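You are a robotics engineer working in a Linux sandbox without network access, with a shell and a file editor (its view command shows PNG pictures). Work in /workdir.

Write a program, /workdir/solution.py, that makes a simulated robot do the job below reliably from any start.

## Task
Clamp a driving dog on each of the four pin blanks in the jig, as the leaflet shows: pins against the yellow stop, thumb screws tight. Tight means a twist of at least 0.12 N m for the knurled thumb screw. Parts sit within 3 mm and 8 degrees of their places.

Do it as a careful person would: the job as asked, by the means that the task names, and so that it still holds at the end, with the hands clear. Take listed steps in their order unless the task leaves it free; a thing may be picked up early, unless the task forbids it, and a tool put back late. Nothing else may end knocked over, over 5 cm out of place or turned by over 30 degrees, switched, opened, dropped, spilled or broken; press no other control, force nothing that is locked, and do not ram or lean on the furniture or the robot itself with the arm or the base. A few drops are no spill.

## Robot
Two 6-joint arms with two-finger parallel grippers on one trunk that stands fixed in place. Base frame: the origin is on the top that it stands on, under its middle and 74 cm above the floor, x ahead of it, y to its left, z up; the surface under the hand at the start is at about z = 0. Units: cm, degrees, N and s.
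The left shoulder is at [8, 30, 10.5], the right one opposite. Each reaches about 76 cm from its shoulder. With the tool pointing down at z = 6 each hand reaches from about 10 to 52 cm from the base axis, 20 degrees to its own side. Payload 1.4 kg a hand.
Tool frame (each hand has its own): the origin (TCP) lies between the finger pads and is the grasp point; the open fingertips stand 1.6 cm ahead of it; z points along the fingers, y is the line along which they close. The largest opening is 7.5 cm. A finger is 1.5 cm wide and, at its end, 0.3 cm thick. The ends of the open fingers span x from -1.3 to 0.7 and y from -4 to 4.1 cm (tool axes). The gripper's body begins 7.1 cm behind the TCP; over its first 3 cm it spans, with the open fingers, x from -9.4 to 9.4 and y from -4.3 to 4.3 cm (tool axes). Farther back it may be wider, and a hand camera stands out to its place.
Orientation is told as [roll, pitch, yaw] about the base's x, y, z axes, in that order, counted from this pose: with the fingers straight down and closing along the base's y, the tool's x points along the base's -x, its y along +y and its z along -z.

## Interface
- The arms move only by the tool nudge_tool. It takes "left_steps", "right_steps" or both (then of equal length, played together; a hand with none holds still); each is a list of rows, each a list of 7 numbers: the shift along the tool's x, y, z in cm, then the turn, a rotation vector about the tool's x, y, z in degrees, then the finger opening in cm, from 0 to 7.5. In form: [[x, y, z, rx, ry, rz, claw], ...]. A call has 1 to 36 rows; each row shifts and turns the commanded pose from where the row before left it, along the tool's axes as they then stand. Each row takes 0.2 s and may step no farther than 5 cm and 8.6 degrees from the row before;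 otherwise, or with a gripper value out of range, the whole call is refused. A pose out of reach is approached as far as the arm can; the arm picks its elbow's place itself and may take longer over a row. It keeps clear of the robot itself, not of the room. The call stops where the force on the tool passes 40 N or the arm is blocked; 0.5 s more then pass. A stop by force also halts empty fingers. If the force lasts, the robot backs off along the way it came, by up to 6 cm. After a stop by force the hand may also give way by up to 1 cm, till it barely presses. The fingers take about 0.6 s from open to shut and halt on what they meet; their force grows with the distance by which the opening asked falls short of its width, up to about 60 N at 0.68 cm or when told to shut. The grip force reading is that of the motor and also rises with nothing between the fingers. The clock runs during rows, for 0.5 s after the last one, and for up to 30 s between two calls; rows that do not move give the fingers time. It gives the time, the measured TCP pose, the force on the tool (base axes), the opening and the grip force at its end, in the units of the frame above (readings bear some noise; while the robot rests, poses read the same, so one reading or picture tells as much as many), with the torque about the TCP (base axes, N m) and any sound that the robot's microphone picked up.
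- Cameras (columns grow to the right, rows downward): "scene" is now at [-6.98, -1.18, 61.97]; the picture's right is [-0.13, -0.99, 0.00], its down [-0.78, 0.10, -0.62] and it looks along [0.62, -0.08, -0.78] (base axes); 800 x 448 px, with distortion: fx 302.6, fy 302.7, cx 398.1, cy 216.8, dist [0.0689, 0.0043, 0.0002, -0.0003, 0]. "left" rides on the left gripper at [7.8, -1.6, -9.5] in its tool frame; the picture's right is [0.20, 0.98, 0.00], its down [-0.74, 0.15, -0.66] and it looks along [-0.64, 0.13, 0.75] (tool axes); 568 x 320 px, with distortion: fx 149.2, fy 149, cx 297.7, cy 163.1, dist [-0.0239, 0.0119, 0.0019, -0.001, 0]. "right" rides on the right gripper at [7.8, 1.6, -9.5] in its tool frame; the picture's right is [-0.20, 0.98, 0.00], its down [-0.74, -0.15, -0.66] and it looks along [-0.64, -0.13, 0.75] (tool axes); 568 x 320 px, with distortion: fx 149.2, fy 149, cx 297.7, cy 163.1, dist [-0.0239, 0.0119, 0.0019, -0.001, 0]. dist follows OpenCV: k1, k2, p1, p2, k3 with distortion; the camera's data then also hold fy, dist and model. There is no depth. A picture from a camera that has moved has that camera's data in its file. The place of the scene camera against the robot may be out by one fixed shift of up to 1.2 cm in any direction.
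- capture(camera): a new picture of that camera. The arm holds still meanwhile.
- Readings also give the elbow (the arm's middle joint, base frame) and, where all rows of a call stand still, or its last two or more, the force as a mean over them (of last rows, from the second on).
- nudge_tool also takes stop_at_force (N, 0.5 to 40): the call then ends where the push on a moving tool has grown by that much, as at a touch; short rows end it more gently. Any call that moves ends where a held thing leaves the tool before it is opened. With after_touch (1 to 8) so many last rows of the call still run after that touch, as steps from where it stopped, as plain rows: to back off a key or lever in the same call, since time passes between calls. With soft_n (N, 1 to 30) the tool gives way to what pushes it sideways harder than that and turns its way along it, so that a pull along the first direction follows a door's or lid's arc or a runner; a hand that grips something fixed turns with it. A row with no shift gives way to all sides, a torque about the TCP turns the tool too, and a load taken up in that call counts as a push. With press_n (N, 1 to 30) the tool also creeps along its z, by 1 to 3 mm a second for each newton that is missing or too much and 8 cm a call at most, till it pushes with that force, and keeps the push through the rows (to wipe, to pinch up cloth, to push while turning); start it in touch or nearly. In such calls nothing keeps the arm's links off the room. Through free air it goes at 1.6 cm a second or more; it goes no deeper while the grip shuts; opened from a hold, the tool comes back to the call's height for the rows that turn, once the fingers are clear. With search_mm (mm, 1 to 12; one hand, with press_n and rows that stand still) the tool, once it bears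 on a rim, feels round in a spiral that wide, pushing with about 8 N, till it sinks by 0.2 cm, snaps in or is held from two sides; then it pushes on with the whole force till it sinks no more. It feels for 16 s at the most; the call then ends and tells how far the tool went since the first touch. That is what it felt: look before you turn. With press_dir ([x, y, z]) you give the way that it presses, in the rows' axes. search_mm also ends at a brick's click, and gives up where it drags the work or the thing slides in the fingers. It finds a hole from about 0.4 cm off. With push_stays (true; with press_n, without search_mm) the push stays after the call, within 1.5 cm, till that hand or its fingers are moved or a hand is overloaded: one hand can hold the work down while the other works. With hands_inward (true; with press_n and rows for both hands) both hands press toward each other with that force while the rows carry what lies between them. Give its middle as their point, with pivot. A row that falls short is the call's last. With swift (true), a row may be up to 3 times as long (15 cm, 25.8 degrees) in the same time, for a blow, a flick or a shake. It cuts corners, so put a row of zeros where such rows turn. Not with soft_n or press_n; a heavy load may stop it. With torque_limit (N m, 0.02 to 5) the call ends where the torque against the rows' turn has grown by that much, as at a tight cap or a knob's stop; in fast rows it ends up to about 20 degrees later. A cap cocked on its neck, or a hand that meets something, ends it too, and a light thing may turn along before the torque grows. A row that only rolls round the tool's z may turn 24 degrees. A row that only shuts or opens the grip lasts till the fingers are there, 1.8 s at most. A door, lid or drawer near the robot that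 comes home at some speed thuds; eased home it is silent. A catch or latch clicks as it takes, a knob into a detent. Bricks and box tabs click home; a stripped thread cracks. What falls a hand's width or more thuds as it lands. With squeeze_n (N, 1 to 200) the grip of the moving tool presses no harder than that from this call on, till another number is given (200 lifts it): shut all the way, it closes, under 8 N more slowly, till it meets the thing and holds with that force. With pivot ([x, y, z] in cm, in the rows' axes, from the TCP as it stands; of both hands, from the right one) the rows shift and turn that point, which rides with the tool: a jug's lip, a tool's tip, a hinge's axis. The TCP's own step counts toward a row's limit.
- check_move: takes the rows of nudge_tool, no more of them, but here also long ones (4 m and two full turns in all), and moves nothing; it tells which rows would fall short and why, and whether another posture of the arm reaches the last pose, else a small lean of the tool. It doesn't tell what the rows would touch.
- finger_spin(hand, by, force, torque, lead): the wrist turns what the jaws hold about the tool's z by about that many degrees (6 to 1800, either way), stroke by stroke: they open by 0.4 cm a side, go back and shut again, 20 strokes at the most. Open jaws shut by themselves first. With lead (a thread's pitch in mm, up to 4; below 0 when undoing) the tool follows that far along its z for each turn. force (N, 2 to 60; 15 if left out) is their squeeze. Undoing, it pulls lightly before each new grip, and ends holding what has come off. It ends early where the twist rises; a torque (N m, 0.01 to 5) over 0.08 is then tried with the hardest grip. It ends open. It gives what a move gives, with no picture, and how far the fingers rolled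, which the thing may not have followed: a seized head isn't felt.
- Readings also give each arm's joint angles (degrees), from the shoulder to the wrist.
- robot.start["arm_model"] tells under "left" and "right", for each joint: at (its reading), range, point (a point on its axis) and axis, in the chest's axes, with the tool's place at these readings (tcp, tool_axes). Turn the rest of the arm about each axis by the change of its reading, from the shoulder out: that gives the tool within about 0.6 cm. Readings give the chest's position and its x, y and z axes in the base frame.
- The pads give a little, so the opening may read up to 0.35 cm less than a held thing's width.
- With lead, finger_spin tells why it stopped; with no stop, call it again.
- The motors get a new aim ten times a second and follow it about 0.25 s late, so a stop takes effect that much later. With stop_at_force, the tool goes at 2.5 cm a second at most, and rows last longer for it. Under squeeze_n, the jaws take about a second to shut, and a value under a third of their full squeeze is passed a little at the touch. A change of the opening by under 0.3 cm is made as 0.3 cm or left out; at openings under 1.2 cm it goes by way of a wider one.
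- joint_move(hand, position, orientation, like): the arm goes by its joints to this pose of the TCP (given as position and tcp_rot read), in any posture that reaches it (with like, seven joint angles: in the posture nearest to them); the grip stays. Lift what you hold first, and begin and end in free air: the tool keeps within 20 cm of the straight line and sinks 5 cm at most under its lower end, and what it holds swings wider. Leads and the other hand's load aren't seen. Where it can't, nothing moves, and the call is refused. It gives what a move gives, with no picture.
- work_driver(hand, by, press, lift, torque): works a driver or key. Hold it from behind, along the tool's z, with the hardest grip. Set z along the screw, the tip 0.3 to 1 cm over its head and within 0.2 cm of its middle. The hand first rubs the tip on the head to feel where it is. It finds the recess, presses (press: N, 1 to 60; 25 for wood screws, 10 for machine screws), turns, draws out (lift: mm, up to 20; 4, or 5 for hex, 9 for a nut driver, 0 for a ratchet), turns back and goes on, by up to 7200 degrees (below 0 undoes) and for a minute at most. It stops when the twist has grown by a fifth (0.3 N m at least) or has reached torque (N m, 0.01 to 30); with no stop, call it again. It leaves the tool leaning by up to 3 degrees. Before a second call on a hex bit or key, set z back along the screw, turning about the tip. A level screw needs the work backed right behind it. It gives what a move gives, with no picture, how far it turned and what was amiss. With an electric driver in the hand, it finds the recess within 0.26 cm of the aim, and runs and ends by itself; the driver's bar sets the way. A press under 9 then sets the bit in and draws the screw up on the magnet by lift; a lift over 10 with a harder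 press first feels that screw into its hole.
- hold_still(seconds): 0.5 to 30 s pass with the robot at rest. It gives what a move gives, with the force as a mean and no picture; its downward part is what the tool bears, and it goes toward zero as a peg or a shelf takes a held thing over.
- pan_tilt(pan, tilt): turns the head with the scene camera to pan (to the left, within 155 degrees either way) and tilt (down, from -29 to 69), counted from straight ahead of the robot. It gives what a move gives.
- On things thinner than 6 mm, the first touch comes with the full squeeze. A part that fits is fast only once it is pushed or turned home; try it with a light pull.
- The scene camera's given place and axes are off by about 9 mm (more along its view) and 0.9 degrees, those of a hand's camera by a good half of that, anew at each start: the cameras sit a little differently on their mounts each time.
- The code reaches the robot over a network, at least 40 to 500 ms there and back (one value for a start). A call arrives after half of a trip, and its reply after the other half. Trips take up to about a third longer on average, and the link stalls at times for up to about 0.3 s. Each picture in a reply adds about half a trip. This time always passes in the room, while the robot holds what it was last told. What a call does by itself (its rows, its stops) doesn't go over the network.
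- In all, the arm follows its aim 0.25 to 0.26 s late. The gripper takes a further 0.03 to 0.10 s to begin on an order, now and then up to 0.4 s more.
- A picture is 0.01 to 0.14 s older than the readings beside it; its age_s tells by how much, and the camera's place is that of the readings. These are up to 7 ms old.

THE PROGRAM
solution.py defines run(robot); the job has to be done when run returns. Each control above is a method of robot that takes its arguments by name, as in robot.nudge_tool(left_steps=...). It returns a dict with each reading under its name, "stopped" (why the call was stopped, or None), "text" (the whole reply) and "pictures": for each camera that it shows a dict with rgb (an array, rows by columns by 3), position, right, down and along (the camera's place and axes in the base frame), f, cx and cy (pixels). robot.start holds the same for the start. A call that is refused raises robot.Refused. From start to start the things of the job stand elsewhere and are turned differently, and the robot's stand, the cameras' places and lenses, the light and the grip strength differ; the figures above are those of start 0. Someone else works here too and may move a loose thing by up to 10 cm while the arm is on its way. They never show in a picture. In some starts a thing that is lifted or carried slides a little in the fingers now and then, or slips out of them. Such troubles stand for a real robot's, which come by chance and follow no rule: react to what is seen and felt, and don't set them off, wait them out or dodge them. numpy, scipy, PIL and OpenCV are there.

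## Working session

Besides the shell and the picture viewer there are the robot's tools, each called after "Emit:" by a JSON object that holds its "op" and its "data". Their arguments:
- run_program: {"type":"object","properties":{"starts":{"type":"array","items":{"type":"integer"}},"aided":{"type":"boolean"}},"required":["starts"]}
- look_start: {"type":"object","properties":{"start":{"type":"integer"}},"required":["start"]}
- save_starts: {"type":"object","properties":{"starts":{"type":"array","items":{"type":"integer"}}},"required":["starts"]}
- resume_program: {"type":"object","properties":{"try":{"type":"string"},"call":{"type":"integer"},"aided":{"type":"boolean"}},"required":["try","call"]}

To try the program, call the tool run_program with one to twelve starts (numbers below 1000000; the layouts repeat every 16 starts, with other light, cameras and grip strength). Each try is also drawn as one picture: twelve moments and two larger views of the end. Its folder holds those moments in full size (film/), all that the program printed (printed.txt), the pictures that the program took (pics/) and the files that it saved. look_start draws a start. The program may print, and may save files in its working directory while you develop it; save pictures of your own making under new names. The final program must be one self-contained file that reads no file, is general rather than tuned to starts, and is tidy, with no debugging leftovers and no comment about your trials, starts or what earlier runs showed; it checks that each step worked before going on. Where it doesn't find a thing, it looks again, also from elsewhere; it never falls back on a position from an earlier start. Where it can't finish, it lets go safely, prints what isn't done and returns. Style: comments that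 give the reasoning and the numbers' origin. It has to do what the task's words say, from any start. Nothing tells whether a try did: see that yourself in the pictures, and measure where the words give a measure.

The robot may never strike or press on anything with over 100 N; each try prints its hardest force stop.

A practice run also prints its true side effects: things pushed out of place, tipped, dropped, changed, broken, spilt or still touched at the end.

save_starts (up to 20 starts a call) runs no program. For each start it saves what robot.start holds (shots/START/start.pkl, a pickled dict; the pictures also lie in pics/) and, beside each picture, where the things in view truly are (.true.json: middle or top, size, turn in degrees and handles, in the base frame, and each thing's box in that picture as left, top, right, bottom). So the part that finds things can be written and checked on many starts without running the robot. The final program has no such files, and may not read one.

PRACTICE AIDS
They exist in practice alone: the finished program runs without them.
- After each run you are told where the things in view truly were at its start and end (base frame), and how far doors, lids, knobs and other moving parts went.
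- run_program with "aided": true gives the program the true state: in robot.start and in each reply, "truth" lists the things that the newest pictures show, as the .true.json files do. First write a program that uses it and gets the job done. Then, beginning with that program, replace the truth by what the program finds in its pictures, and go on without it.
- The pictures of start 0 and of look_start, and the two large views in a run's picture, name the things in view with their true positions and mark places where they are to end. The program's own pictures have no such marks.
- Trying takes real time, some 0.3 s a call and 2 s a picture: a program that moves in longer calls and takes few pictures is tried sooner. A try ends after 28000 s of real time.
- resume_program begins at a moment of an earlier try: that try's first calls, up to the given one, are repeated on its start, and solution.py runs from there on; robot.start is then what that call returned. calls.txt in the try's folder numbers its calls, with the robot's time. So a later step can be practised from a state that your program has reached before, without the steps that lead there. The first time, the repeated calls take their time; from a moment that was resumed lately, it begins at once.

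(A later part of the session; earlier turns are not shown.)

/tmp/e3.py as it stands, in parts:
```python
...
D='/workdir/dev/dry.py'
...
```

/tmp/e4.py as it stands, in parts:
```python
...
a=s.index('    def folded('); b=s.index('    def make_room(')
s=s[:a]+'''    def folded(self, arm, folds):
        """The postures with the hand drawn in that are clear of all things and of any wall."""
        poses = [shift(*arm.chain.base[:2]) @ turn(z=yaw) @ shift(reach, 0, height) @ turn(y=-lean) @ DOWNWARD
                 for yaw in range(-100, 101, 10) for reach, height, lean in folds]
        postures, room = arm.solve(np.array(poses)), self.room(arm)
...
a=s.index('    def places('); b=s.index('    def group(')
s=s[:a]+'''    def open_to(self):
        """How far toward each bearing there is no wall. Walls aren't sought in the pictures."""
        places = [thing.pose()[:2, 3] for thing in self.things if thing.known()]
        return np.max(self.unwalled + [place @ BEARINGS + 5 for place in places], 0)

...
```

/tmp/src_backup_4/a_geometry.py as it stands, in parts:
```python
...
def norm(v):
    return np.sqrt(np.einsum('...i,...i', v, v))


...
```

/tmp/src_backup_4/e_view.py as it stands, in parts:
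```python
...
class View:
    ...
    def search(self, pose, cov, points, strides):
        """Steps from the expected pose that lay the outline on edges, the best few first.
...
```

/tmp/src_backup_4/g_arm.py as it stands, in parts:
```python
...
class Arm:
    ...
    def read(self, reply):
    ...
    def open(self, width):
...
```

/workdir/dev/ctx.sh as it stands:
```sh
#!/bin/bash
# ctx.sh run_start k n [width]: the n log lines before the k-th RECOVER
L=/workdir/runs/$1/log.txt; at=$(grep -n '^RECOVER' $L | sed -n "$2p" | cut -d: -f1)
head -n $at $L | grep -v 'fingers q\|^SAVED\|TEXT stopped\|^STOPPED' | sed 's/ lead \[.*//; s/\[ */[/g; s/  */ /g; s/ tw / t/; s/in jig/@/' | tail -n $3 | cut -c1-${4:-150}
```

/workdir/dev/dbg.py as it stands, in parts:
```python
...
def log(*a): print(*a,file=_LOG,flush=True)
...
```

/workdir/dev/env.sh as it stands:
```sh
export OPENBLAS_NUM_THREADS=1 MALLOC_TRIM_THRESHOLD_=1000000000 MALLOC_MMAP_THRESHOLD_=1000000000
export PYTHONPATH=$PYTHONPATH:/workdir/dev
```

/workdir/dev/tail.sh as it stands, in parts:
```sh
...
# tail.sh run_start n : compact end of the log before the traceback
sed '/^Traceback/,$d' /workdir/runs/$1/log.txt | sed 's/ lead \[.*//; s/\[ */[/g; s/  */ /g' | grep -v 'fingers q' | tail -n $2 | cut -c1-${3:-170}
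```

```bash
cd /workdir; dev/ctx.sh 030_start209 1 44 170; echo; dev/ctx.sh 030_start205 2 44 170
```

```text
-- view 112 right call 369 [35.19 -26.53 11.7 ]
 jig q=0.74 n=815 s=2.5 moved [-0.01 -0.03 -0.02 -0.01 0.05 -0.05] z 0.01
 dog q=0.69 n=62 s=0.1 moved [-0. -0. -0. -0.06 -0.06 -0.02] @ [0.03 -10.48 5.64] [57.29 -0.02 1.03]
 screw q=0.48 n=18 s=0.0 moved [0.01 -0.01 -0.01 -0.04 -0.15 0. ] @ [-0.05 -10.48 10.41] [-2.34 -0.12 57.25]
 move right n=1 short [0. -0. -0. -0.05 0. -0. ] q [4.5 6. 99.4 66.5 90.4 2.4] t-0.05 w 2.08
 trim left 0.034
-- view 113 right call 371 [35.24 -26.49 11.71]
 jig q=0.75 n=810 s=1.6 moved [0. 0. 0. 0.01 -0. -0.01] z 0.01
 dog q=0.67 n=63 s=0.0 moved [0. -0. -0. -0.02 -0.03 -0.01] @ [0.03 -10.48 5.64] [57.29 -0.03 1.07]
 screw q=0.55 n=18 s=0.0 moved [0.01 -0.01 -0.01 -0.03 -0.1 0. ] @ [0. -10.47 10.39] [-2.53 -0.17 57.24]
 trim left 0.021
 move right n=5 short [-0. 0.82 0. -0. -0. 0. ] q [4.5 8.2 99.3 66.6 90.4 2.4] t-0.03 w 2.08
 ENTER depth 0.47
 move right n=3 short [0.03 -0.15 0.19 -0.36 -0.09 -0.02] q [4.7 6.2 98.9 67.3 90.7 2.9] t0.01 w 2.08
-- view 114 right call 374 [35.13 -26.52 11.82]
 jig q=0.74 n=817 s=0.8 moved [-0.02 0.02 -0. 0. 0.02 0.04] z 0.01
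 dog q=0.64 n=59 s=0.0 moved [0. 0. -0. -0.03 -0.03 0. ] @ [0.03 -10.48 5.64] [57.29 -0.03 1.1 ]
 screw q=0.51 n=17 s=0.0 moved [0.01 -0.01 -0.01 -0.01 -0.06 0. ] @ [-0.1 -10.54 10.5 ] [-2.17 0.1 57.26]
 move right n=1 short [0. 0. 0. 0.08 0. -0. ] q [4.6 6.2 98.9 66.7 90.6 2.9] t0.01 w 2.08
 move right n=1 short [-0. -0. 0. 0.09 -0. 0. ] q [4.7 6.2 98.9 66.8 90.6 2.9] t0.0 w 2.08
 move right n=1 short [0. -0. 0. 0.1 0. -0. ] q [4.6 6.2 98.9 66.8 90.6 2.9] t-0.03 w 2.08
 move right n=1 short [-0. -0. -0. 0.07 -0. -0. ] q [4.7 6.2 98.9 66.8 90.6 2.9] t0.08 w 2.08
 trim left 0.035
-- view 115 right call 379 [35.35 -26.49 11.85]
 jig q=0.76 n=821 s=0.5 moved [-0. 0.01 0. 0.01 -0.01 0.02] z 0.01
 dog q=0.65 n=64 s=0.1 moved [-0. -0. -0. -0.01 -0.04 -0. ] @ [0.03 -10.48 5.64] [57.29 -0.03 1.14]
 screw q=0.55 n=23 s=0.1 moved [0.03 -0.02 -0.03 -0.07 -0.2 0. ] @ [0.16 -10.5 10.5 ] [-2.9 -0.01 57.23]
 move right n=1 short [-0. -0. 0. 0.11 0. -0. ] q [4.8 6.2 98.8 66.9 90.6 2.9] t0.05 w 2.08
 move right n=1 short [0. -0. -0. 0.11 0. 0. ] q [4.7 6.2 98.8 66.9 90.6 2.9] t-0.04 w 2.08
 move right n=1 short [-0. -0. 0. 0.01 0. -0. ] q [4.7 6.2 98.8 67. 90.6 2.9] t0.0 w 2.08
 trim left 0.031
-- view 116 right call 383 [35.31 -26.48 11.87]
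 jig q=0.76 n=816 s=10.0 moved [0.02 0.01 0.01 0.02 -0.04 -0. ] z 0.01
 dog q=0.72 n=61 s=0.0 moved [0. 0. 0. -0. -0.06 0.02] @ [0.03 -10.48 5.64] [57.29 -0.01 1.2 ]
 screw q=0.49 n=21 s=0.0 moved [0.01 -0.01 -0.02 -0.06 -0.15 0. ] @ [0.12 -10.49 10.5 ] [-2.91 -0.02 57.23]
 move right n=1 short [0. 0. -0. 0.05 0. 0. ] q [4.7 6.2 98.8 67. 90.6 2.9] t0.03 w 2.08
 trim left 0.022
 move right n=5 short [-0. 0.7 0. -0. -0. 0. ] q [4.7 8.6 98.7 67.2 90.6 2.9] t0.05 w 2.08
 ENTER depth 0.50
 move right n=7 short [-0.18 0.18 -0.34 -0.19 -0. -0.16] q [5. 7.4 90.1 77.4 90.7 3.2] t0.02 w 3.16
-- view 117 right call 389 [34.48 -26.41 15.14]
 jig q=0.75 n=735 s=0.7 moved [-0.01 -0.02 -0.02 -0.01 0.03 -0.03] z 0.01
 screw NOT SEEN q=0.13 n=30 s=0.0
RECOVER the screw is not seen where it should be ['fit_next', 'place']

 screw q=0.87 n=30 s=0.1 moved [-0. -0.01 -0. -0.16 -0.12 -0. ] z 2.66
 move right n=1 short [-0.02 0.08 0.01 0.01 0.05 0.15] q [-35.6 -7.4 120.9 59.4 91.6 2.2] t0.02 w 3.16
-- view 121 right call 404 [23.66 -44.06 8.14]
 screw block q=0.70 n=263 s=1.7 moved [0.01 -0.01 -0.01 -0.05 -0.02 -0. ] z -0.04
 screw q=0.86 n=30 s=0.0 moved [0. -0.01 -0. -0.02 -0.15 -0. ] z 2.66
 move right n=4 short [-0.09 0.09 -0.1 -0.03 0.05 -0.49] q [-35.6 -5.8 124.3 54.6 91.4 2.7] t-0.02 w 3.16
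-- view 122 right call 406 [23.84 -44.15 6.11]
 screw block q=0.71 n=277 s=1.7 moved [-0.02 -0. 0. -0.05 0. -0.03] z -0.04
 screw q=0.67 n=33 s=0.0 moved [-0. -0. -0.01 0.07 0.03 -0. ] z 2.65
 move right n=6 short [-0.03 0.35 -0.07 -0.18 0.04 0.19] q [-35.7 -3.6 127.9 48.7 91.5 2. ] t-0.01 w 3.16
 move right n=1 short [-0. -0. 0. -0.09 -0. 0. ] q [-35.6 -3.6 127.8 48.5 91.5 2. ] t0.01 w 3.16
 trim left 0.024
 grip 2.06
 move right n=6 short [-0.1 -0.23 -0.06 0.06 -0. 0.03] q [-35.4 -5.2 122.9 55.3 91.5 2.1] t0.03 w 2.06
 move right n=11 short [-0.03 -0.01 -0.73 0.59 -0. -0.05] q [17.9 11.6 86. 76.3 90.5 -0. ] t-0.02 w 2.06
-- view 123 right call 412 [35.64 -22.07 14.89]
 jig q=0.65 n=712 s=3.1 moved [-0.05 0.2 0.13 0.16 -0.13 0.17] z -0.02
 dog q=0.53 n=56 s=0.4 moved [0.01 -0.02 0. 0.03 0.03 0.06] @ [-0.01 -3.51 5.64] [57.29 -0.7 -0.81]
 screw q=0.52 n=28 s=0.7 moved [-0.04 -0.21 -0.26 1.25 -0.26 -0.01] @ [0.04 -3.68 13.47] [2.25 0.38 57.25]
 move right n=2 short [-0.01 0.01 -0.05 -0.03 0.06 -0. ] q [18.2 9.8 91. 71.5 90.3 -0. ] t-0.02 w 2.06
-- view 124 right call 414 [35.63 -22.07 13.45]
 jig q=0.61 n=718 s=2.3 moved [-0.03 0.02 0.01 0.05 -0.01 0.03] z -0.02
 dog q=0.56 n=61 s=0.5 moved [0.01 -0.02 0. -0.06 -0.07 0.11] @ [-0. -3.53 5.64] [57.29 -0.58 -0.76]
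 screw q=0.52 n=19 s=0.1 moved [-0.01 -0.04 -0.05 0.01 0.03 0.01] @ [0.06 -3.51 12.11] [0.9 -0.16 57.29]
 move right n=6 short [-0. -0.17 0.21 0.07 -0.11 0.25] q [18.2 8.5 96.2 66.1 90.5 -0.4] t0.02 w 2.06
-- view 125 right call 416 [35.75 -22.12 11.83]
 jig q=0.62 n=733 s=7.0 moved [0.01 -0.03 0.01 0.03 0. -0.02] z -0.02
 dog q=0.54 n=62 s=0.5 moved [0. -0.01 -0. 0. -0.15 0.05] @ [-0. -3.53 5.64] [57.29 -0.57 -0.6 ]
 screw NOT SEEN q=0.32 n=17 s=0.0
 move right n=1 short [0. 0. 0. -0.19 0. -0. ] q [18.1 8.5 96.2 66.6 90.4 -0.4] t0.0 w 2.06
 move right n=1 short [-0. 0. -0. -0.06 -0. 0. ] q [18.2 8.5 96.2 66.5 90.4 -0.4] t0.02 w 2.06
 trim left 0.031
-- view 126 right call 419 [35.59 -22.11 11.85]
 jig q=0.63 n=757 s=1.8 moved [0. -0.01 0.01 0.03 -0. -0.01] z -0.02
 dog q=0.49 n=58 s=0.2 moved [0. -0.01 0. 0.04 -0.07 0.02] @ [0. -3.53 5.64] [57.29 -0.56 -0.52]
 screw q=0.35 n=19 s=0.0 moved [-0. -0.02 -0.02 -0.24 0.06 -0. ] @ [0.05 -3.51 10.5 ] [-0.51 -0.36 57.3 ]
 trim left 0.017
 move right n=5 short [0. 0.75 0. 0. -0. 0. ] q [18.2 10.8 96.2 66.5 90.5 -0.4] t0.02 w 2.06
 ENTER depth 0.52
 move right n=7 short [-0.02 0.2 0.12 0.05 -0. 0.3 ] q [17.9 9.6 86.9 76.5 90.5 -0.8] t-0.04 w 3.16
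-- view 127 right call 424 [35.17 -22.28 15.34]
 jig q=0.67 n=700 s=2.3 moved [0.05 -0.02 -0.02 -0.01 -0.04 -0.04] z -0.02
 screw NOT SEEN q=0.05 n=29 s=0.0
RECOVER the screw is not seen where it should be ['fit_next', 'place']
```

```bash
cd /workdir; . dev/env.sh; cat > dev/held.py <<'EOF'
import re,glob,sys,numpy as np
for pat in sys.argv[1:]:
    print('==',pat); D={}; Q={}
    for f in sorted(glob.glob(f'/workdir/runs/{pat}*/log.txt')):
        held=None; view=0; kind=None
        for l in open(f):
            if l.startswith('PLAN'): kind=l.split()[1]; held=False
            if l.startswith('-- view'): view=l.split()[2]
            if l.startswith('   grip') and held is False: held=True
            m=re.search(r' w (\S+) ',l)
            if held and m and float(m[1])>{'dog':2.,'pin':1.8,'screw':2.8}[kind] and 'ENTER' not in l: held=None
            if 'ENTER' in l: D.setdefault(kind,[]).append(float(l.split()[-1]))
            if held and l.startswith('   '+kind+' '):
                Q.setdefault(kind,[]).append((float(re.search(r'q=(\S+)',l)[1]),int(re.search(r'n=(\d+)',l)[1])))
                m=re.search(r'moved \[(.*?)\]',l)
                if m:
                    v=np.array(m[1].split(),float)
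                    if np.linalg.norm(v[:3])>.14 or np.linalg.norm(v[3:])>3: print(f.split('/')[-2],view,l.strip()[:80])
    for k,v in D.items(): print(k,'depths',np.histogram(v,np.arange(0,1.11,.1))[0])
    for k,v in Q.items(): print(k,'q',np.percentile(np.array(v)[:,0],[2,10,50,90]).round(2),'n',np.percentile(np.array(v)[:,1],[2,10,50,90]))
EOF
python dev/held.py 025 030
```

```text
== 025
025_start101 78 pin q=0.75 n=89 s=7.3 moved [-0.17 -0.    0.04 -0.05 -0.12 -0.27] in jig [ -9.44
025_start104 39 pin q=0.76 n=105 s=2.9 moved [ 0.21 -0.04 -0.11 -0.06  0.67  0.11] in jig [-9.56
025_start104 68 pin q=0.77 n=95 s=1.5 moved [-0.17 -0.01 -0.01  0.08 -0.29  0.16] in jig [-8.15 
025_start110 46 dog q=0.68 n=48 s=1.2 moved [ 0.02 -0.17  0.19 -4.78  1.64 -5.29] in jig [-0.02 
025_start110 70 dog q=0.61 n=58 s=2.7 moved [ 0.    0.09  0.07  3.7  -0.25  0.51] in jig [-0.22 
025_start110 72 dog q=0.54 n=49 s=2.2 moved [ 0.   -0.09 -0.14  1.75 -0.23  1.35] in jig [-0.15 
025_start111 105 screw q=0.81 n=31 s=0.6 moved [ 0.14  0.19 -0.15  2.15 -2.29 -0.84] in jig [  0.
025_start112 46 pin q=0.82 n=84 s=2.5 moved [ 0.11  0.06  0.08  0.39  2.33 -1.88] in jig [ -8.42
dog depths [ 3  7  3  0  0  2  0  1  5 13  8]
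screw depths [ 0  0  0  6  1  1  2  6 14  1  0]
dog q [0.47 0.52 0.68 0.8 ] n [44. 46. 50. 56.]
pin q [0.57 0.62 0.74 0.84] n [ 13.   20.   90.5 100.7]
screw q [0.48 0.58 0.7  0.8 ] n [23.  26.  29.5 32.1]
== 030
030_start201 175 screw q=0.83 n=23 s=1.9 moved [ 0.03  0.16 -0.53 -0.84  0.15  0.  ] in jig [-0.7
030_start202 7 dog q=0.61 n=39 s=5.5 moved [-0.04 -0.33 -0.72  7.42 -0.14 -0.1 ] in jig [ -0.18
030_start204 44 pin q=0.67 n=77 s=1.5 moved [-0.11  0.01 -0.11  0.    0.26  0.26] in jig [-6.04 
030_start205 42 pin q=0.73 n=94 s=1.3 moved [-0.12  0.   -0.08  0.01 -0.86 -0.07] in jig [-8.77 
030_start205 123 screw q=0.52 n=28 s=0.7 moved [-0.04 -0.21 -0.26  1.25 -0.26 -0.01] in jig [ 0.0
030_start205 144 screw q=0.81 n=18 s=1.0 moved [ 0.01 -0.02 -0.4  -1.48  0.02 -0.01] in jig [ 0.1
030_start207 139 screw q=0.66 n=22 s=2.0 moved [ 0.02  0.03  0.14 -2.64  0.97  0.  ] in jig [ 0.8
030_start209 66 pin q=0.77 n=83 s=1.7 moved [ 0.14 -0.    0.05 -0.02  1.11 -0.34] in jig [-9.5  
030_start209 94 pin q=0.75 n=86 s=2.6 moved [-0.19  0.03  0.09 -0.01  1.09 -0.36] in jig [-8.55 
030_start209 107 screw q=0.50 n=23 s=0.3 moved [ 0.08 -0.03 -0.19  0.46  1.24  0.  ] in jig [ -0.
030_start210 34 dog q=0.72 n=37 s=5.7 moved [ 0.    0.16 -0.86  0.9   0.67 -0.17] in jig [-0.12 
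030_start210 44 pin q=0.80 n=60 s=2.8 moved [-0.15  0.02  0.01 -0.03 -0.14 -0.08] in jig [ -8.36
030_start211 22 dog q=0.76 n=45 s=1.5 moved [-0.   -0.09 -0.15  0.14  0.14  0.01] in jig [-0.24 
030_start211 30 dog q=0.66 n=45 s=2.1 moved [-0.   -0.11 -0.17 -0.3  -0.2   0.03] in jig [-0.17 
030_start211 31 dog q=0.68 n=51 s=1.2 moved [-0.    0.04 -0.14 -2.08  0.13  0.13] in jig [ -0.07
dog depths [ 2  7  2  1  1  2  3  4 14 13  9]
screw depths [ 0  0  0  0  2  3  2 13 21  1  0]
dog q [0.46 0.59 0.72 0.83] n [34. 37. 43. 52.]
pin q [0.47 0.56 0.71 0.83] n [15.46 45.5  82.   94.9 ]
screw q [0.35 0.52 0.69 0.81] n [14.86 18.   23.   30.  ]
```

```bash
cd /workdir; . dev/env.sh; cat > dev/crop.py <<'EOF'
"""crop.py run x y w h scale views...: overlay crops over the raw ones"""
import sys,cv2,numpy as np,re,glob
run=sys.argv[1]; x,y,w,h,s=map(int,sys.argv[2:7]); L=open(f'/workdir/runs/{run}/log.txt').read(); top=[];low=[]
for v in sys.argv[7:]:
    im=cv2.imread(f'/workdir/runs/{run}/v{int(v):03d}.jpg')
    top.append(cv2.resize(im[y*3:(y+h)*3,x*3:(x+w)*3],(w*s,h*s),interpolation=cv2.INTER_CUBIC))
    m=re.search(rf'-- view {v} (\w+) call (\d+)',L); f=glob.glob(f'/workdir/runs/{run}/pics/*_{m[1]}.png')
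    f=[p for p in f if int(p.split('/')[-1].split('_')[0])==int(m[2])]
    raw=cv2.imread(f[0])[::-1,::-1] if f else np.zeros((320,568,3),np.uint8)
    raw=np.clip(raw*(150/max(np.percentile(raw.mean(2),70),1)),0,255).astype(np.uint8)
    low.append(cv2.resize(raw[y:y+h,x:x+w],(w*s,h*s),interpolation=cv2.INTER_CUBIC))
cv2.imwrite('/tmp/a.jpg',np.vstack([np.hstack(top),np.hstack(low)]),[1,90])
EOF
ls runs/030_start205/pics | sed -n '5,8p'; python dev/crop.py 030_start205 240 130 60 70 7 122 123 124 126
```

```text
000_scene.json
000_scene.png
001_scene.json
001_scene.png
```

View /tmp/a.jpg

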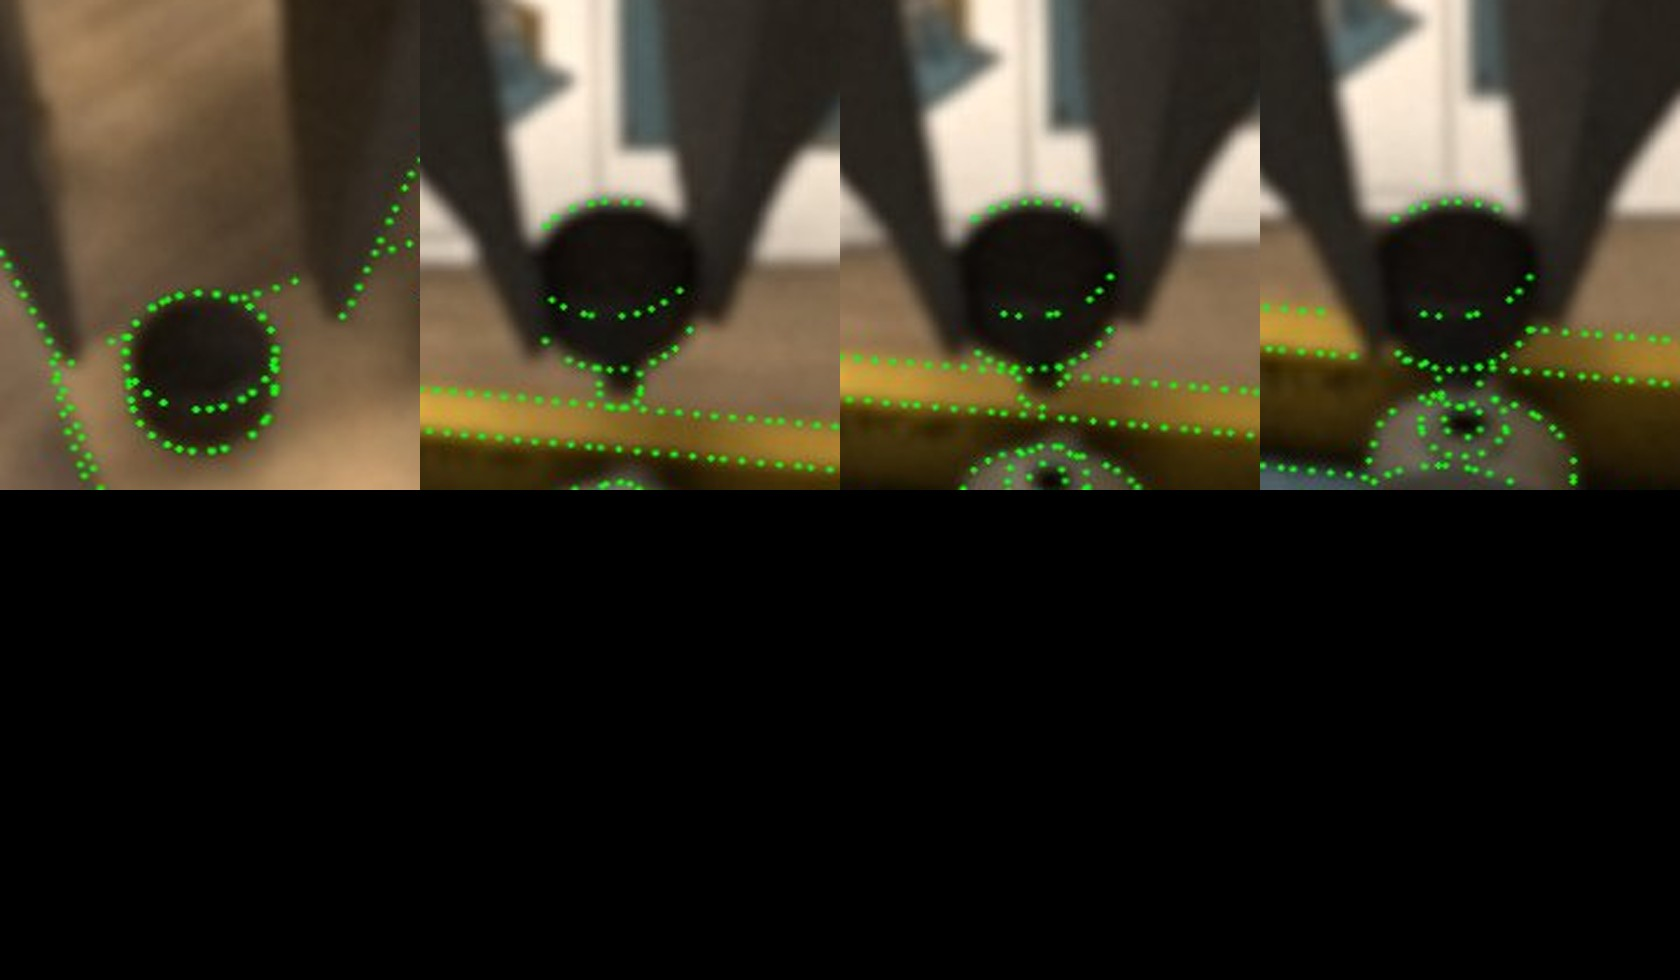

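```bash
cd /workdir; for e in 201:175:screw 202:7:dog 205:144:screw 210:34:dog 209:107:screw 211:22:dog 211:30:dog 207:139:screw; do IFS=: read s v k <<< $e; echo "== $s/$v"; awk -v v=$v -v k=$k '/^-- view/{n=$3} /^PLAN/{if(!on)p=$0; else exit} n>=v-1{if(!on)print p; on=1} on&&(/ENTER/||$1==k||$1=="grip"){print n,$0; if(c++>13)exit} /^TURN/&&on{exit}' runs/030_start$s/log.txt | sed 's/\[ */[/g; s/  */ /g' | cut -c1-130; done
```

```text
== 201/175
PLAN screw 0 -> 10.5 right w=2.18 hold [0.07 0.41 1.18] z [0.22 -0.13 -0.97]
174 screw block q=0.96 n=203 s=1.8 moved [0.02 0.01 0.01 -0. 0. 0.04] z -0.05
174 screw q=0.85 n=32 s=0.1 moved [0. -0. -0. -0. -0.1 0. ] z 2.64
174 grip 2.06
175 screw q=0.83 n=23 s=1.9 moved [0.03 0.16 -0.53 -0.84 0.15 0. ] in jig [-0.73 10.18 13.66] [-0.73 -0.7 57.29]
176 screw q=0.69 n=27 s=0.1 moved [-0.02 -0.04 -0.04 -0.08 0.08 0. ] in jig [0.28 10.68 12.31] [-0.85 -0.45 57.29]
177 screw q=0.69 n=19 s=0.0 moved [-0.01 -0.02 -0.02 -0.28 0.08 0. ] in jig [-0.03 10.45 10.18] [-0.67 -0.45 57.29]
178 screw q=0.74 n=18 s=0.0 moved [-0.01 -0.02 -0.02 -0.19 0.07 0. ] in jig [-0.01 10.46 10.17] [-0.82 -0.61 57.29]
178 ENTER depth 0.78
179 screw q=0.76 n=28 s=0.5 moved [0.01 -0.02 -0.03 0.01 0.02 -0. ] in jig [0.01 10.48 9.04] [0.02 -0.01 57.3 ]
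== 202/7
PLAN dog 0 -> -10.5 right w=1.38 hold [-0. -0.2 1.2] z [0. -0. -1.]
6 dog block q=0.73 n=477 s=0.4 moved [0.01 -0. 0.01 -0.04 0.03 0.02] z -0.0
6 dog q=0.51 n=72 s=0.1 moved [-0. -0. -0. 0.02 0.04 0.23] z 5.0
6 grip 1.39
7 dog q=0.61 n=39 s=5.5 moved [-0.04 -0.33 -0.72 7.42 -0.14 -0.1 ] in jig [-0.18 -10.48 13.54] [-57.3 0.11 0.57]
8 dog q=0.55 n=47 s=0.5 moved [-0.01 0.05 -0.13 -0.46 0.13 0.06] in jig [0.03 -10.84 10.11] [-57.3 0.04 0.15]
9 dog q=0.65 n=48 s=1.8 moved [-0.02 0.07 -0.08 0.95 0.17 -0.13] in jig [-0.24 -10.62 9.2 ] [-57.29 0.37 -0.88]
10 dog q=0.68 n=33 s=0.1 moved [-0. 0. -0.01 -0.07 -0. -0.05] in jig [0.03 -10.49 9.25] [-57.28 0.46 -1.6 ]
10 ENTER depth -0.48
11 dog q=0.65 n=42 s=0.2 moved [-0. 0.01 -0.01 0.05 -0.02 -0.12] in jig [-0.07 -10.62 9.13] [-57.29 0.1 -1.05]
12 dog q=0.65 n=35 s=0.1 moved [-0. 0.01 -0. 0.09 0. -0.08] in jig [0.03 -10.59 9.14] [-57.28 0.19 -1.32]
13 dog q=0.75 n=37 s=0.1 moved [-0. 0.01 -0. 0.1 -0.02 -0.07] in jig [-0.01 -10.57 9.13] [-57.29 0.24 -1.22]
13 ENTER depth 0.77
14 dog q=0.84 n=43 s=0.4 moved [-0.01 0.01 -0. -0.37 -0.13 0.62] in jig [-0.01 -10.49 5.64] [57.3 0.62 0.13]
== 205/144
PLAN screw 2 -> 10.5 right w=2.18 hold [0. 0.64 0.78] z [0.71 -0.01 -0.71]
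143 screw q=0.35 n=24 s=0.1 moved [0. -0.01 -0. 0.05 0.02 0.02] in jig [0.23 9.1 13.18] [-1.73 0.94 57.27]
144 screw q=0.81 n=18 s=1.0 moved [0.01 -0.02 -0.4 -1.48 0.02 -0.01] in jig [0.16 10.19 11.67] [-1. -1.32 57.28]
145 screw q=0.74 n=13 s=0.3 moved [0.01 -0.02 -0.06 -1.43 0.01 -0.08] in jig [0.1 10.47 10.28] [-1.73 -1.37 57.26]
146 screw q=0.85 n=13 s=0.1 moved [0.01 -0.01 -0.04 -0.64 0. -0.04] in jig [-0.01 10.46 10.25] [-1.36 -1.96 57.25]
146 ENTER depth 0.68
147 screw q=0.35 n=29 s=0.3 moved [0.02 -0. -0.01 0.02 0.02 -0.01] in jig [0.02 10.5 9.06] [0.01 -0.02 57.3 ]
== 210/34
PLAN dog 0 -> -3.5 right w=1.38 hold [0. 0.5 1.11] z [0.26 0.04 -0.97]
33 dog block q=0.82 n=202 s=2.7 moved [0.05 -0.03 -0.01 0. -0.02 -0.16] z -0.0
33 dog q=0.68 n=65 s=0.1 moved [-0. -0. -0. -0.16 0.03 -0.06] z 5.0
33 grip 1.38
34 dog q=0.72 n=37 s=5.7 moved [0. 0.16 -0.86 0.9 0.67 -0.17] in jig [-0.12 -4.09 13.73] [-57.29 0.67 -0.58]
35 dog q=0.77 n=52 s=0.5 moved [-0. -0.05 -0.05 0.12 0.3 0.04] in jig [-0.08 -3.65 9.98] [-57.3 -0.16 -0.7 ]
36 dog q=0.69 n=48 s=0.3 moved [-0. -0.03 -0.03 0.1 0.17 0.11] in jig [0.06 -3.56 9.12] [-57.3 -0.11 0.33]
37 dog q=0.73 n=47 s=0.2 moved [-0. -0.02 -0.02 0.1 0.13 0.08] in jig [-0.01 -3.44 9.13] [-57.3 -0.18 0.4 ]
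38 dog q=0.76 n=48 s=0.2 moved [-0. -0.01 -0.01 0.06 0.11 0.08] in jig [0.01 -3.45 9.13] [-57.3 -0.25 0.27]
39 dog q=0.73 n=44 s=0.1 moved [-0. -0.01 -0.01 0.05 0.08 0.07] in jig [-0.04 -3.47 9.13] [-57.3 -0.36 0.34]
39 ENTER depth 0.80
40 dog q=0.81 n=58 s=0.7 moved [-0.02 0. 0. 0.46 -0.41 -0.76] in jig [-0.01 -3.5 5.64] [57.29 -0.76 0.41]
== 209/107
PLAN screw 1 -> -10.5 right w=2.18 hold [-0.22 0.08 0.98] z [0.12 -0.05 -0.99]
106 screw q=0.39 n=27 s=0.1 moved [0.01 -0.01 0. -0.09 -0.25 0. ] in jig [-0.09 -10.48 14.24] [-0.9 -0.39 57.29]
107 screw q=0.50 n=23 s=0.3 moved [0.08 -0.03 -0.19 0.46 1.24 0. ] in jig [-0. -10.52 11.86] [1.13 -0.14 57.29]
108 screw q=0.42 n=17 s=0.0 moved [0.03 -0.01 -0.03 -0.03 -0.09 0. ] in jig [0.03 -10.46 10.16] [-1.66 -0.09 57.28]
109 screw q=0.46 n=17 s=0.1 moved [0.03 -0.01 -0.03 -0.13 -0.26 -0. ] in jig [-0. -10.46 10.14] [-1.83 0.05 57.27]
110 screw q=0.41 n=17 s=0.0 moved [0.02 -0.01 -0.02 -0.03 -0.1 -0. ] in jig [-0. -10.46 10.12] [-1.9 0.03 57.27]
111 screw q=0.49 n=16 s=0.0 moved [0.01 -0.01 -0.01 0.01 0.01 -0. ] in jig [-0.04 -10.48 10.11] [-1.78 0.03 57.27]
111 ENTER depth 0.45
112 screw q=0.48 n=18 s=0.0 moved [0.01 -0.01 -0.01 -0.04 -0.15 0. ] in jig [-0.05 -10.48 10.41] [-2.34 -0.12 57.25]
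113 screw q=0.55 n=18 s=0.0 moved [0.01 -0.01 -0.01 -0.03 -0.1 0. ] in jig [0. -10.47 10.39] [-2.53 -0.17 57.24]
113 ENTER depth 0.47
114 screw q=0.51 n=17 s=0.0 moved [0.01 -0.01 -0.01 -0.01 -0.06 0. ] in jig [-0.1 -10.54 10.5 ] [-2.17 0.1 57.26]
115 screw q=0.55 n=23 s=0.1 moved [0.03 -0.02 -0.03 -0.07 -0.2 0. ] in jig [0.16 -10.5 10.5 ] [-2.9 -0.01 57.23]
116 screw q=0.49 n=21 s=0.0 moved [0.01 -0.01 -0.02 -0.06 -0.15 0. ] in jig [0.12 -10.49 10.5 ] [-2.91 -0.02 57.23]
116 ENTER depth 0.50
117 screw NOT SEEN q=0.13 n=30 s=0.0
== 211/22
PLAN dog 1 -> -3.5 right w=1.38 hold [-0. -0.35 1.16] z [0.04 -0.13 -0.99]
21 dog block q=0.81 n=287 s=7.7 moved [-0.02 0.12 -0.02 0.01 0. -0.19] z 0.0
21 dog q=0.63 n=74 s=0.2 moved [0. -0. -0. 0.11 -0.03 0.05] z 5.0
21 grip 1.39
22 dog q=0.76 n=45 s=1.5 moved [-0. -0.09 -0.15 0.14 0.14 0.01] in jig [-0.24 -3.21 14.21] [-57.3 0.15 -0.08]
23 dog q=0.74 n=48 s=0.1 moved [0. 0.01 -0.02 0.04 0.06 0.04] in jig [0.02 -3.48 10.37] [-57.3 -0.08 -0.08]
24 dog q=0.74 n=47 s=0.1 moved [-0. -0. -0. -0.09 -0.04 -0.01] in jig [0.04 -3.71 9.27] [-57.28 0.05 -1.4 ]
25 dog q=0.77 n=47 s=0.0 moved [-0. 0. -0. -0.03 -0.02 -0. ] in jig [0.05 -3.57 9.32] [-57.28 0.04 -1.62]
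25 ENTER depth 0.91
26 dog q=0.74 n=66 s=1.2 moved [-0.02 -0.02 0.01 0.89 0.22 -0.66] in jig [-0.02 -3.52 5.64] [57.3 -0.65 -0.23]
== 211/30
PLAN dog 0 -> -10.5 right w=1.38 hold [-0. -0.5 1.11] z [0.08 -0.25 -0.97]
29 dog block q=0.80 n=271 s=0.2 moved [-0.01 0. 0. 0.01 0.01 -0.01] z 0.0
29 dog q=0.56 n=71 s=0.0 moved [0. 0. -0. 0.08 -0.04 0.01] z 5.0
29 grip 1.39
30 dog q=0.66 n=45 s=2.1 moved [-0. -0.11 -0.17 -0.3 -0.2 0.03] in jig [-0.17 -9.77 14.08] [-57.3 0.04 0.37]
31 dog q=0.68 n=51 s=1.2 moved [-0. 0.04 -0.14 -2.08 0.13 0.13] in jig [-0.07 -10.48 10.06] [-57.3 -0.29 0.31]
32 dog q=0.69 n=52 s=0.2 moved [0. 0.03 -0.02 -0.27 0.06 0.11] in jig [0.06 -10.59 9.26] [-57.28 -0.03 -1.37]
33 dog q=0.72 n=51 s=0.1 moved [0. 0.02 -0.02 -0.21 0.01 0.08] in jig [-0. -10.56 9.23] [-57.29 -0.08 -1.21]
33 ENTER depth 0.95
34 dog q=0.74 n=62 s=1.0 moved [-0.02 -0. -0. -0.27 0.24 -1.32] in jig [-0.02 -10.5 5.64] [57.28 -1.31 -0.24]
== 207/139
PLAN screw 1 -> -3.5 right w=2.18 hold [-0.2 -0.54 1.12] z [0.08 0.38 -0.92]
138 screw block q=0.79 n=271 s=1.3 moved [-0.03 0.02 0.02 0.08 0.01 0.06] z -0.01
138 screw q=0.75 n=33 s=0.2 moved [-0.01 0.01 0. -0. 0.09 0. ] z 2.69
138 grip 2.09
139 screw q=0.66 n=22 s=2.0 moved [0.02 0.03 0.14 -2.64 0.97 0. ] in jig [0.85 -3.65 14.12] [-1.76 1.9 57.24]
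140 screw q=0.67 n=23 s=0.2 moved [-0. 0. -0.02 -0.86 0.32 0. ] in jig [0.18 -3.61 12.02] [-0.56 1.31 57.28]
141 screw q=0.65 n=25 s=0.1 moved [-0. -0.01 0.01 0.2 -0.1 0. ] in jig [-0.13 -3.72 10.5 ] [0.9 -0.75 57.29]
142 screw q=0.71 n=20 s=0.0 moved [-0. -0.01 0.01 0.13 -0.03 -0. ] in jig [0.02 -3.51 10.54] [0.52 -1.48 57.28]
142 ENTER depth 0.73
143 screw q=0.67 n=32 s=0.3 moved [0.01 0.02 0.01 -0.04 -0.02 -0. ] in jig [0.01 -3.49 9.08] [-0.02 0.03 57.3 ]
```

```bash
cd /workdir; dev/ctx.sh 030_start204 1 22 150; echo; dev/ctx.sh 030_start204 2 12 150; grep -A14 -m1 RECOVER runs/030_start209/log.txt | cut -c1-130 | grep -v "move \|fingers"; df -h /workdir | tail -1
```

```text
 jig q=0.58 n=456 s=2.3 moved [0.08 0.11 0.04 0.11 -0.15 0.17] z -0.01
 pin q=0.67 n=43 s=0.0 moved [-0. -0. -0. -0. 0. 0.] @ [-8.51 10.5 5.64] [57.3 -0. -0. ]
 move right n=1 short [-0.46 0.45 0.46 -0.9 0. -0.4 ] q [32.8 -35.2 129.8 79.8 102.2 33.1] t0.04 w 2.3
-- view 65 right call 206 [14.59 -25.95 11.43]
 jig q=0.58 n=446 s=0.8 moved [-0. -0.01 0.01 0.02 -0.04 -0.07] z -0.01
 pin q=0.64 n=45 s=0.1 moved [-0. -0. -0. 0. -0. -0.] @ [-8.52 10.5 5.64] [57.3 -0. -0. ]
 move right n=5 short [0.05 0.24 0.32 -0.89 -0.15 -0.05] q [30.1 -35.3 134.5 75.1 102.2 30.9] t-0.05 w 2.3
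-- view 66 right call 208 [14.95 -26.39 9.41]
 jig q=0.58 n=364 s=0.4 moved [-0.01 -0.01 0. 0.01 0. -0.05] z -0.01
 pin q=0.72 n=41 s=0.0 moved [-0.01 -0. -0. -0. 0. -0. ] @ [-8.53 10.5 5.64] [57.3 -0. -0. ]
 move right n=9 short [0. 0.63 0.28 -1.14 -0.05 0.21] q [27.9 -35.5 140. 69.2 102. 28.3] t-0.07 w 2.3
 move right n=1 short [-0. 1.32 -0. -0.98 0. -0. ] q [27.9 -35.4 140. 69.2 102. 28.4] t-0.05 w 2.3
 move right n=1 short [-0. 1.28 0. -0.92 -0. -0. ] q [27.9 -35.4 140. 69.1 102. 28.4] t-0.04 w 2.3
 move right n=1 short [0. 1.15 0. -0.89 0. 0. ] q [27.8 -35.3 140. 69.1 102. 28.3] t-0.05 w 2.3
 move right n=1 short [0. 1.15 0. -0.9 -0. 0. ] q [27.8 -35.3 140. 69.1 102. 28.3] t-0.02 w 2.3
 move right n=1 short [-0. 0.92 -0. -0.89 0. -0. ] q [28. -35.1 140. 69.1 102. 28.4] t0.02 w 2.3
 move right n=1 short [0. 0.47 0. -0.92 -0. 0. ] q [27.9 -34.7 140. 69.1 102. 28.4] t0.0 w 2.3
 move right n=1 short [0. -0. 0. -0.91 0. -0. ] q [27.8 -34.7 140. 69.1 102. 28.4] t-0.07 w 2.3
 move right n=1 short [0. 0. 0. -0.89 -0. 0. ] q [27.8 -34.7 140. 69. 102. 28.4] t-0.01 w 2.3
 move right n=1 short [0. 0. 0. -0.8 0. 0. ] q [27.6 -34.7 140. 68.9 102. 28.2] t-0.05 w 2.3
 trim left 0.419
RECOVER the fingers do not get round the pin ['fit_next', 'push_home', 'reach']

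 move right n=9 short [0.07 0.97 0.18 -0.87 -0.01 0.31] q [27.8 -35.8 140.1 68.9 101.9 28.2] t-0.04 w 2.3
 move right n=1 short [-0. 0.92 -0. -0.82 -0.05 -0. ] q [27.8 -35.2 140.1 68.9 101.8 28.3] t-0.04 w 2.3
 move right n=1 short [-0. 0.79 0. -0.79 -0. -0. ] q [28. -35.2 140.1 68.9 101.9 28.3] t0.03 w 2.3
 move right n=1 short [0. 0.6 0. -0.8 0. 0. ] q [27.8 -35. 140.1 68.9 101.9 28.3] t-0.02 w 2.3
 move right n=1 short [-0. 0.82 -0. -0.81 -0. -0. ] q [27.8 -35.2 140.1 68.9 101.9 28.3] t0.01 w 2.3
 move right n=1 short [0. 0.79 -0. -0.79 0. 0. ] q [27.8 -35.2 140.1 68.9 101.9 28.3] t-0.02 w 2.3
 move right n=1 short [-0. 0.74 0. -0.8 0. -0. ] q [27.8 -35.2 140.1 68.9 101.9 28.3] t0.01 w 2.3
 move right n=1 short [0. 0.71 0. -0.81 -0. 0. ] q [27.7 -35.2 140.1 68.9 101.9 28.2] t-0.08 w 2.3
 move right n=1 short [0. 0.72 -0. -0.81 -0.07 -0. ] q [27.6 -35.2 140.1 68.9 101.7 28.2] t-0.07 w 2.3
 move right n=1 short [-0. 0.69 0. -0.81 0. 0. ] q [27.6 -35.2 140.1 68.9 101.7 28.2] t-0.01 w 2.3
 trim left 0.403
RECOVER the fingers do not get round the pin ['fit_next', 'push_home', 'reach']
RECOVER the screw is not seen where it should be ['fit_next', 'place']
SAVED trouble389.pkl call 389
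-- view 118 right call 392 [ 33.47 -26.47  20.08]
   jig q=0.78 n=573 s=0.2 moved [-0.07 -0.01 -0.02 -0.02  0.05 -0.02] z 0.01
   screw NOT SEEN q=0.06 n=27 s=0.0
-- view 119 right call 394 [ 32.9  -30.88  18.75]
   jig q=0.76 n=675 s=1.8 moved [ 0.12 -0.1  -0.02 -0.07 -0.13 -0.12] z 0.01
   screw q=0.51 n=23 s=3.1 moved [ 0.07  0.27  0.01 -0.46  0.35  0.01] in jig [  0.07 -10.24   9.08] [ 0.35  0.45 57.3 ]
SAVED screw0_1.pkl call 394
TURN right 25 z [-0.04  0.08 -1.  ]
/dev/vda        252G  6.3G   75G   8% /
```

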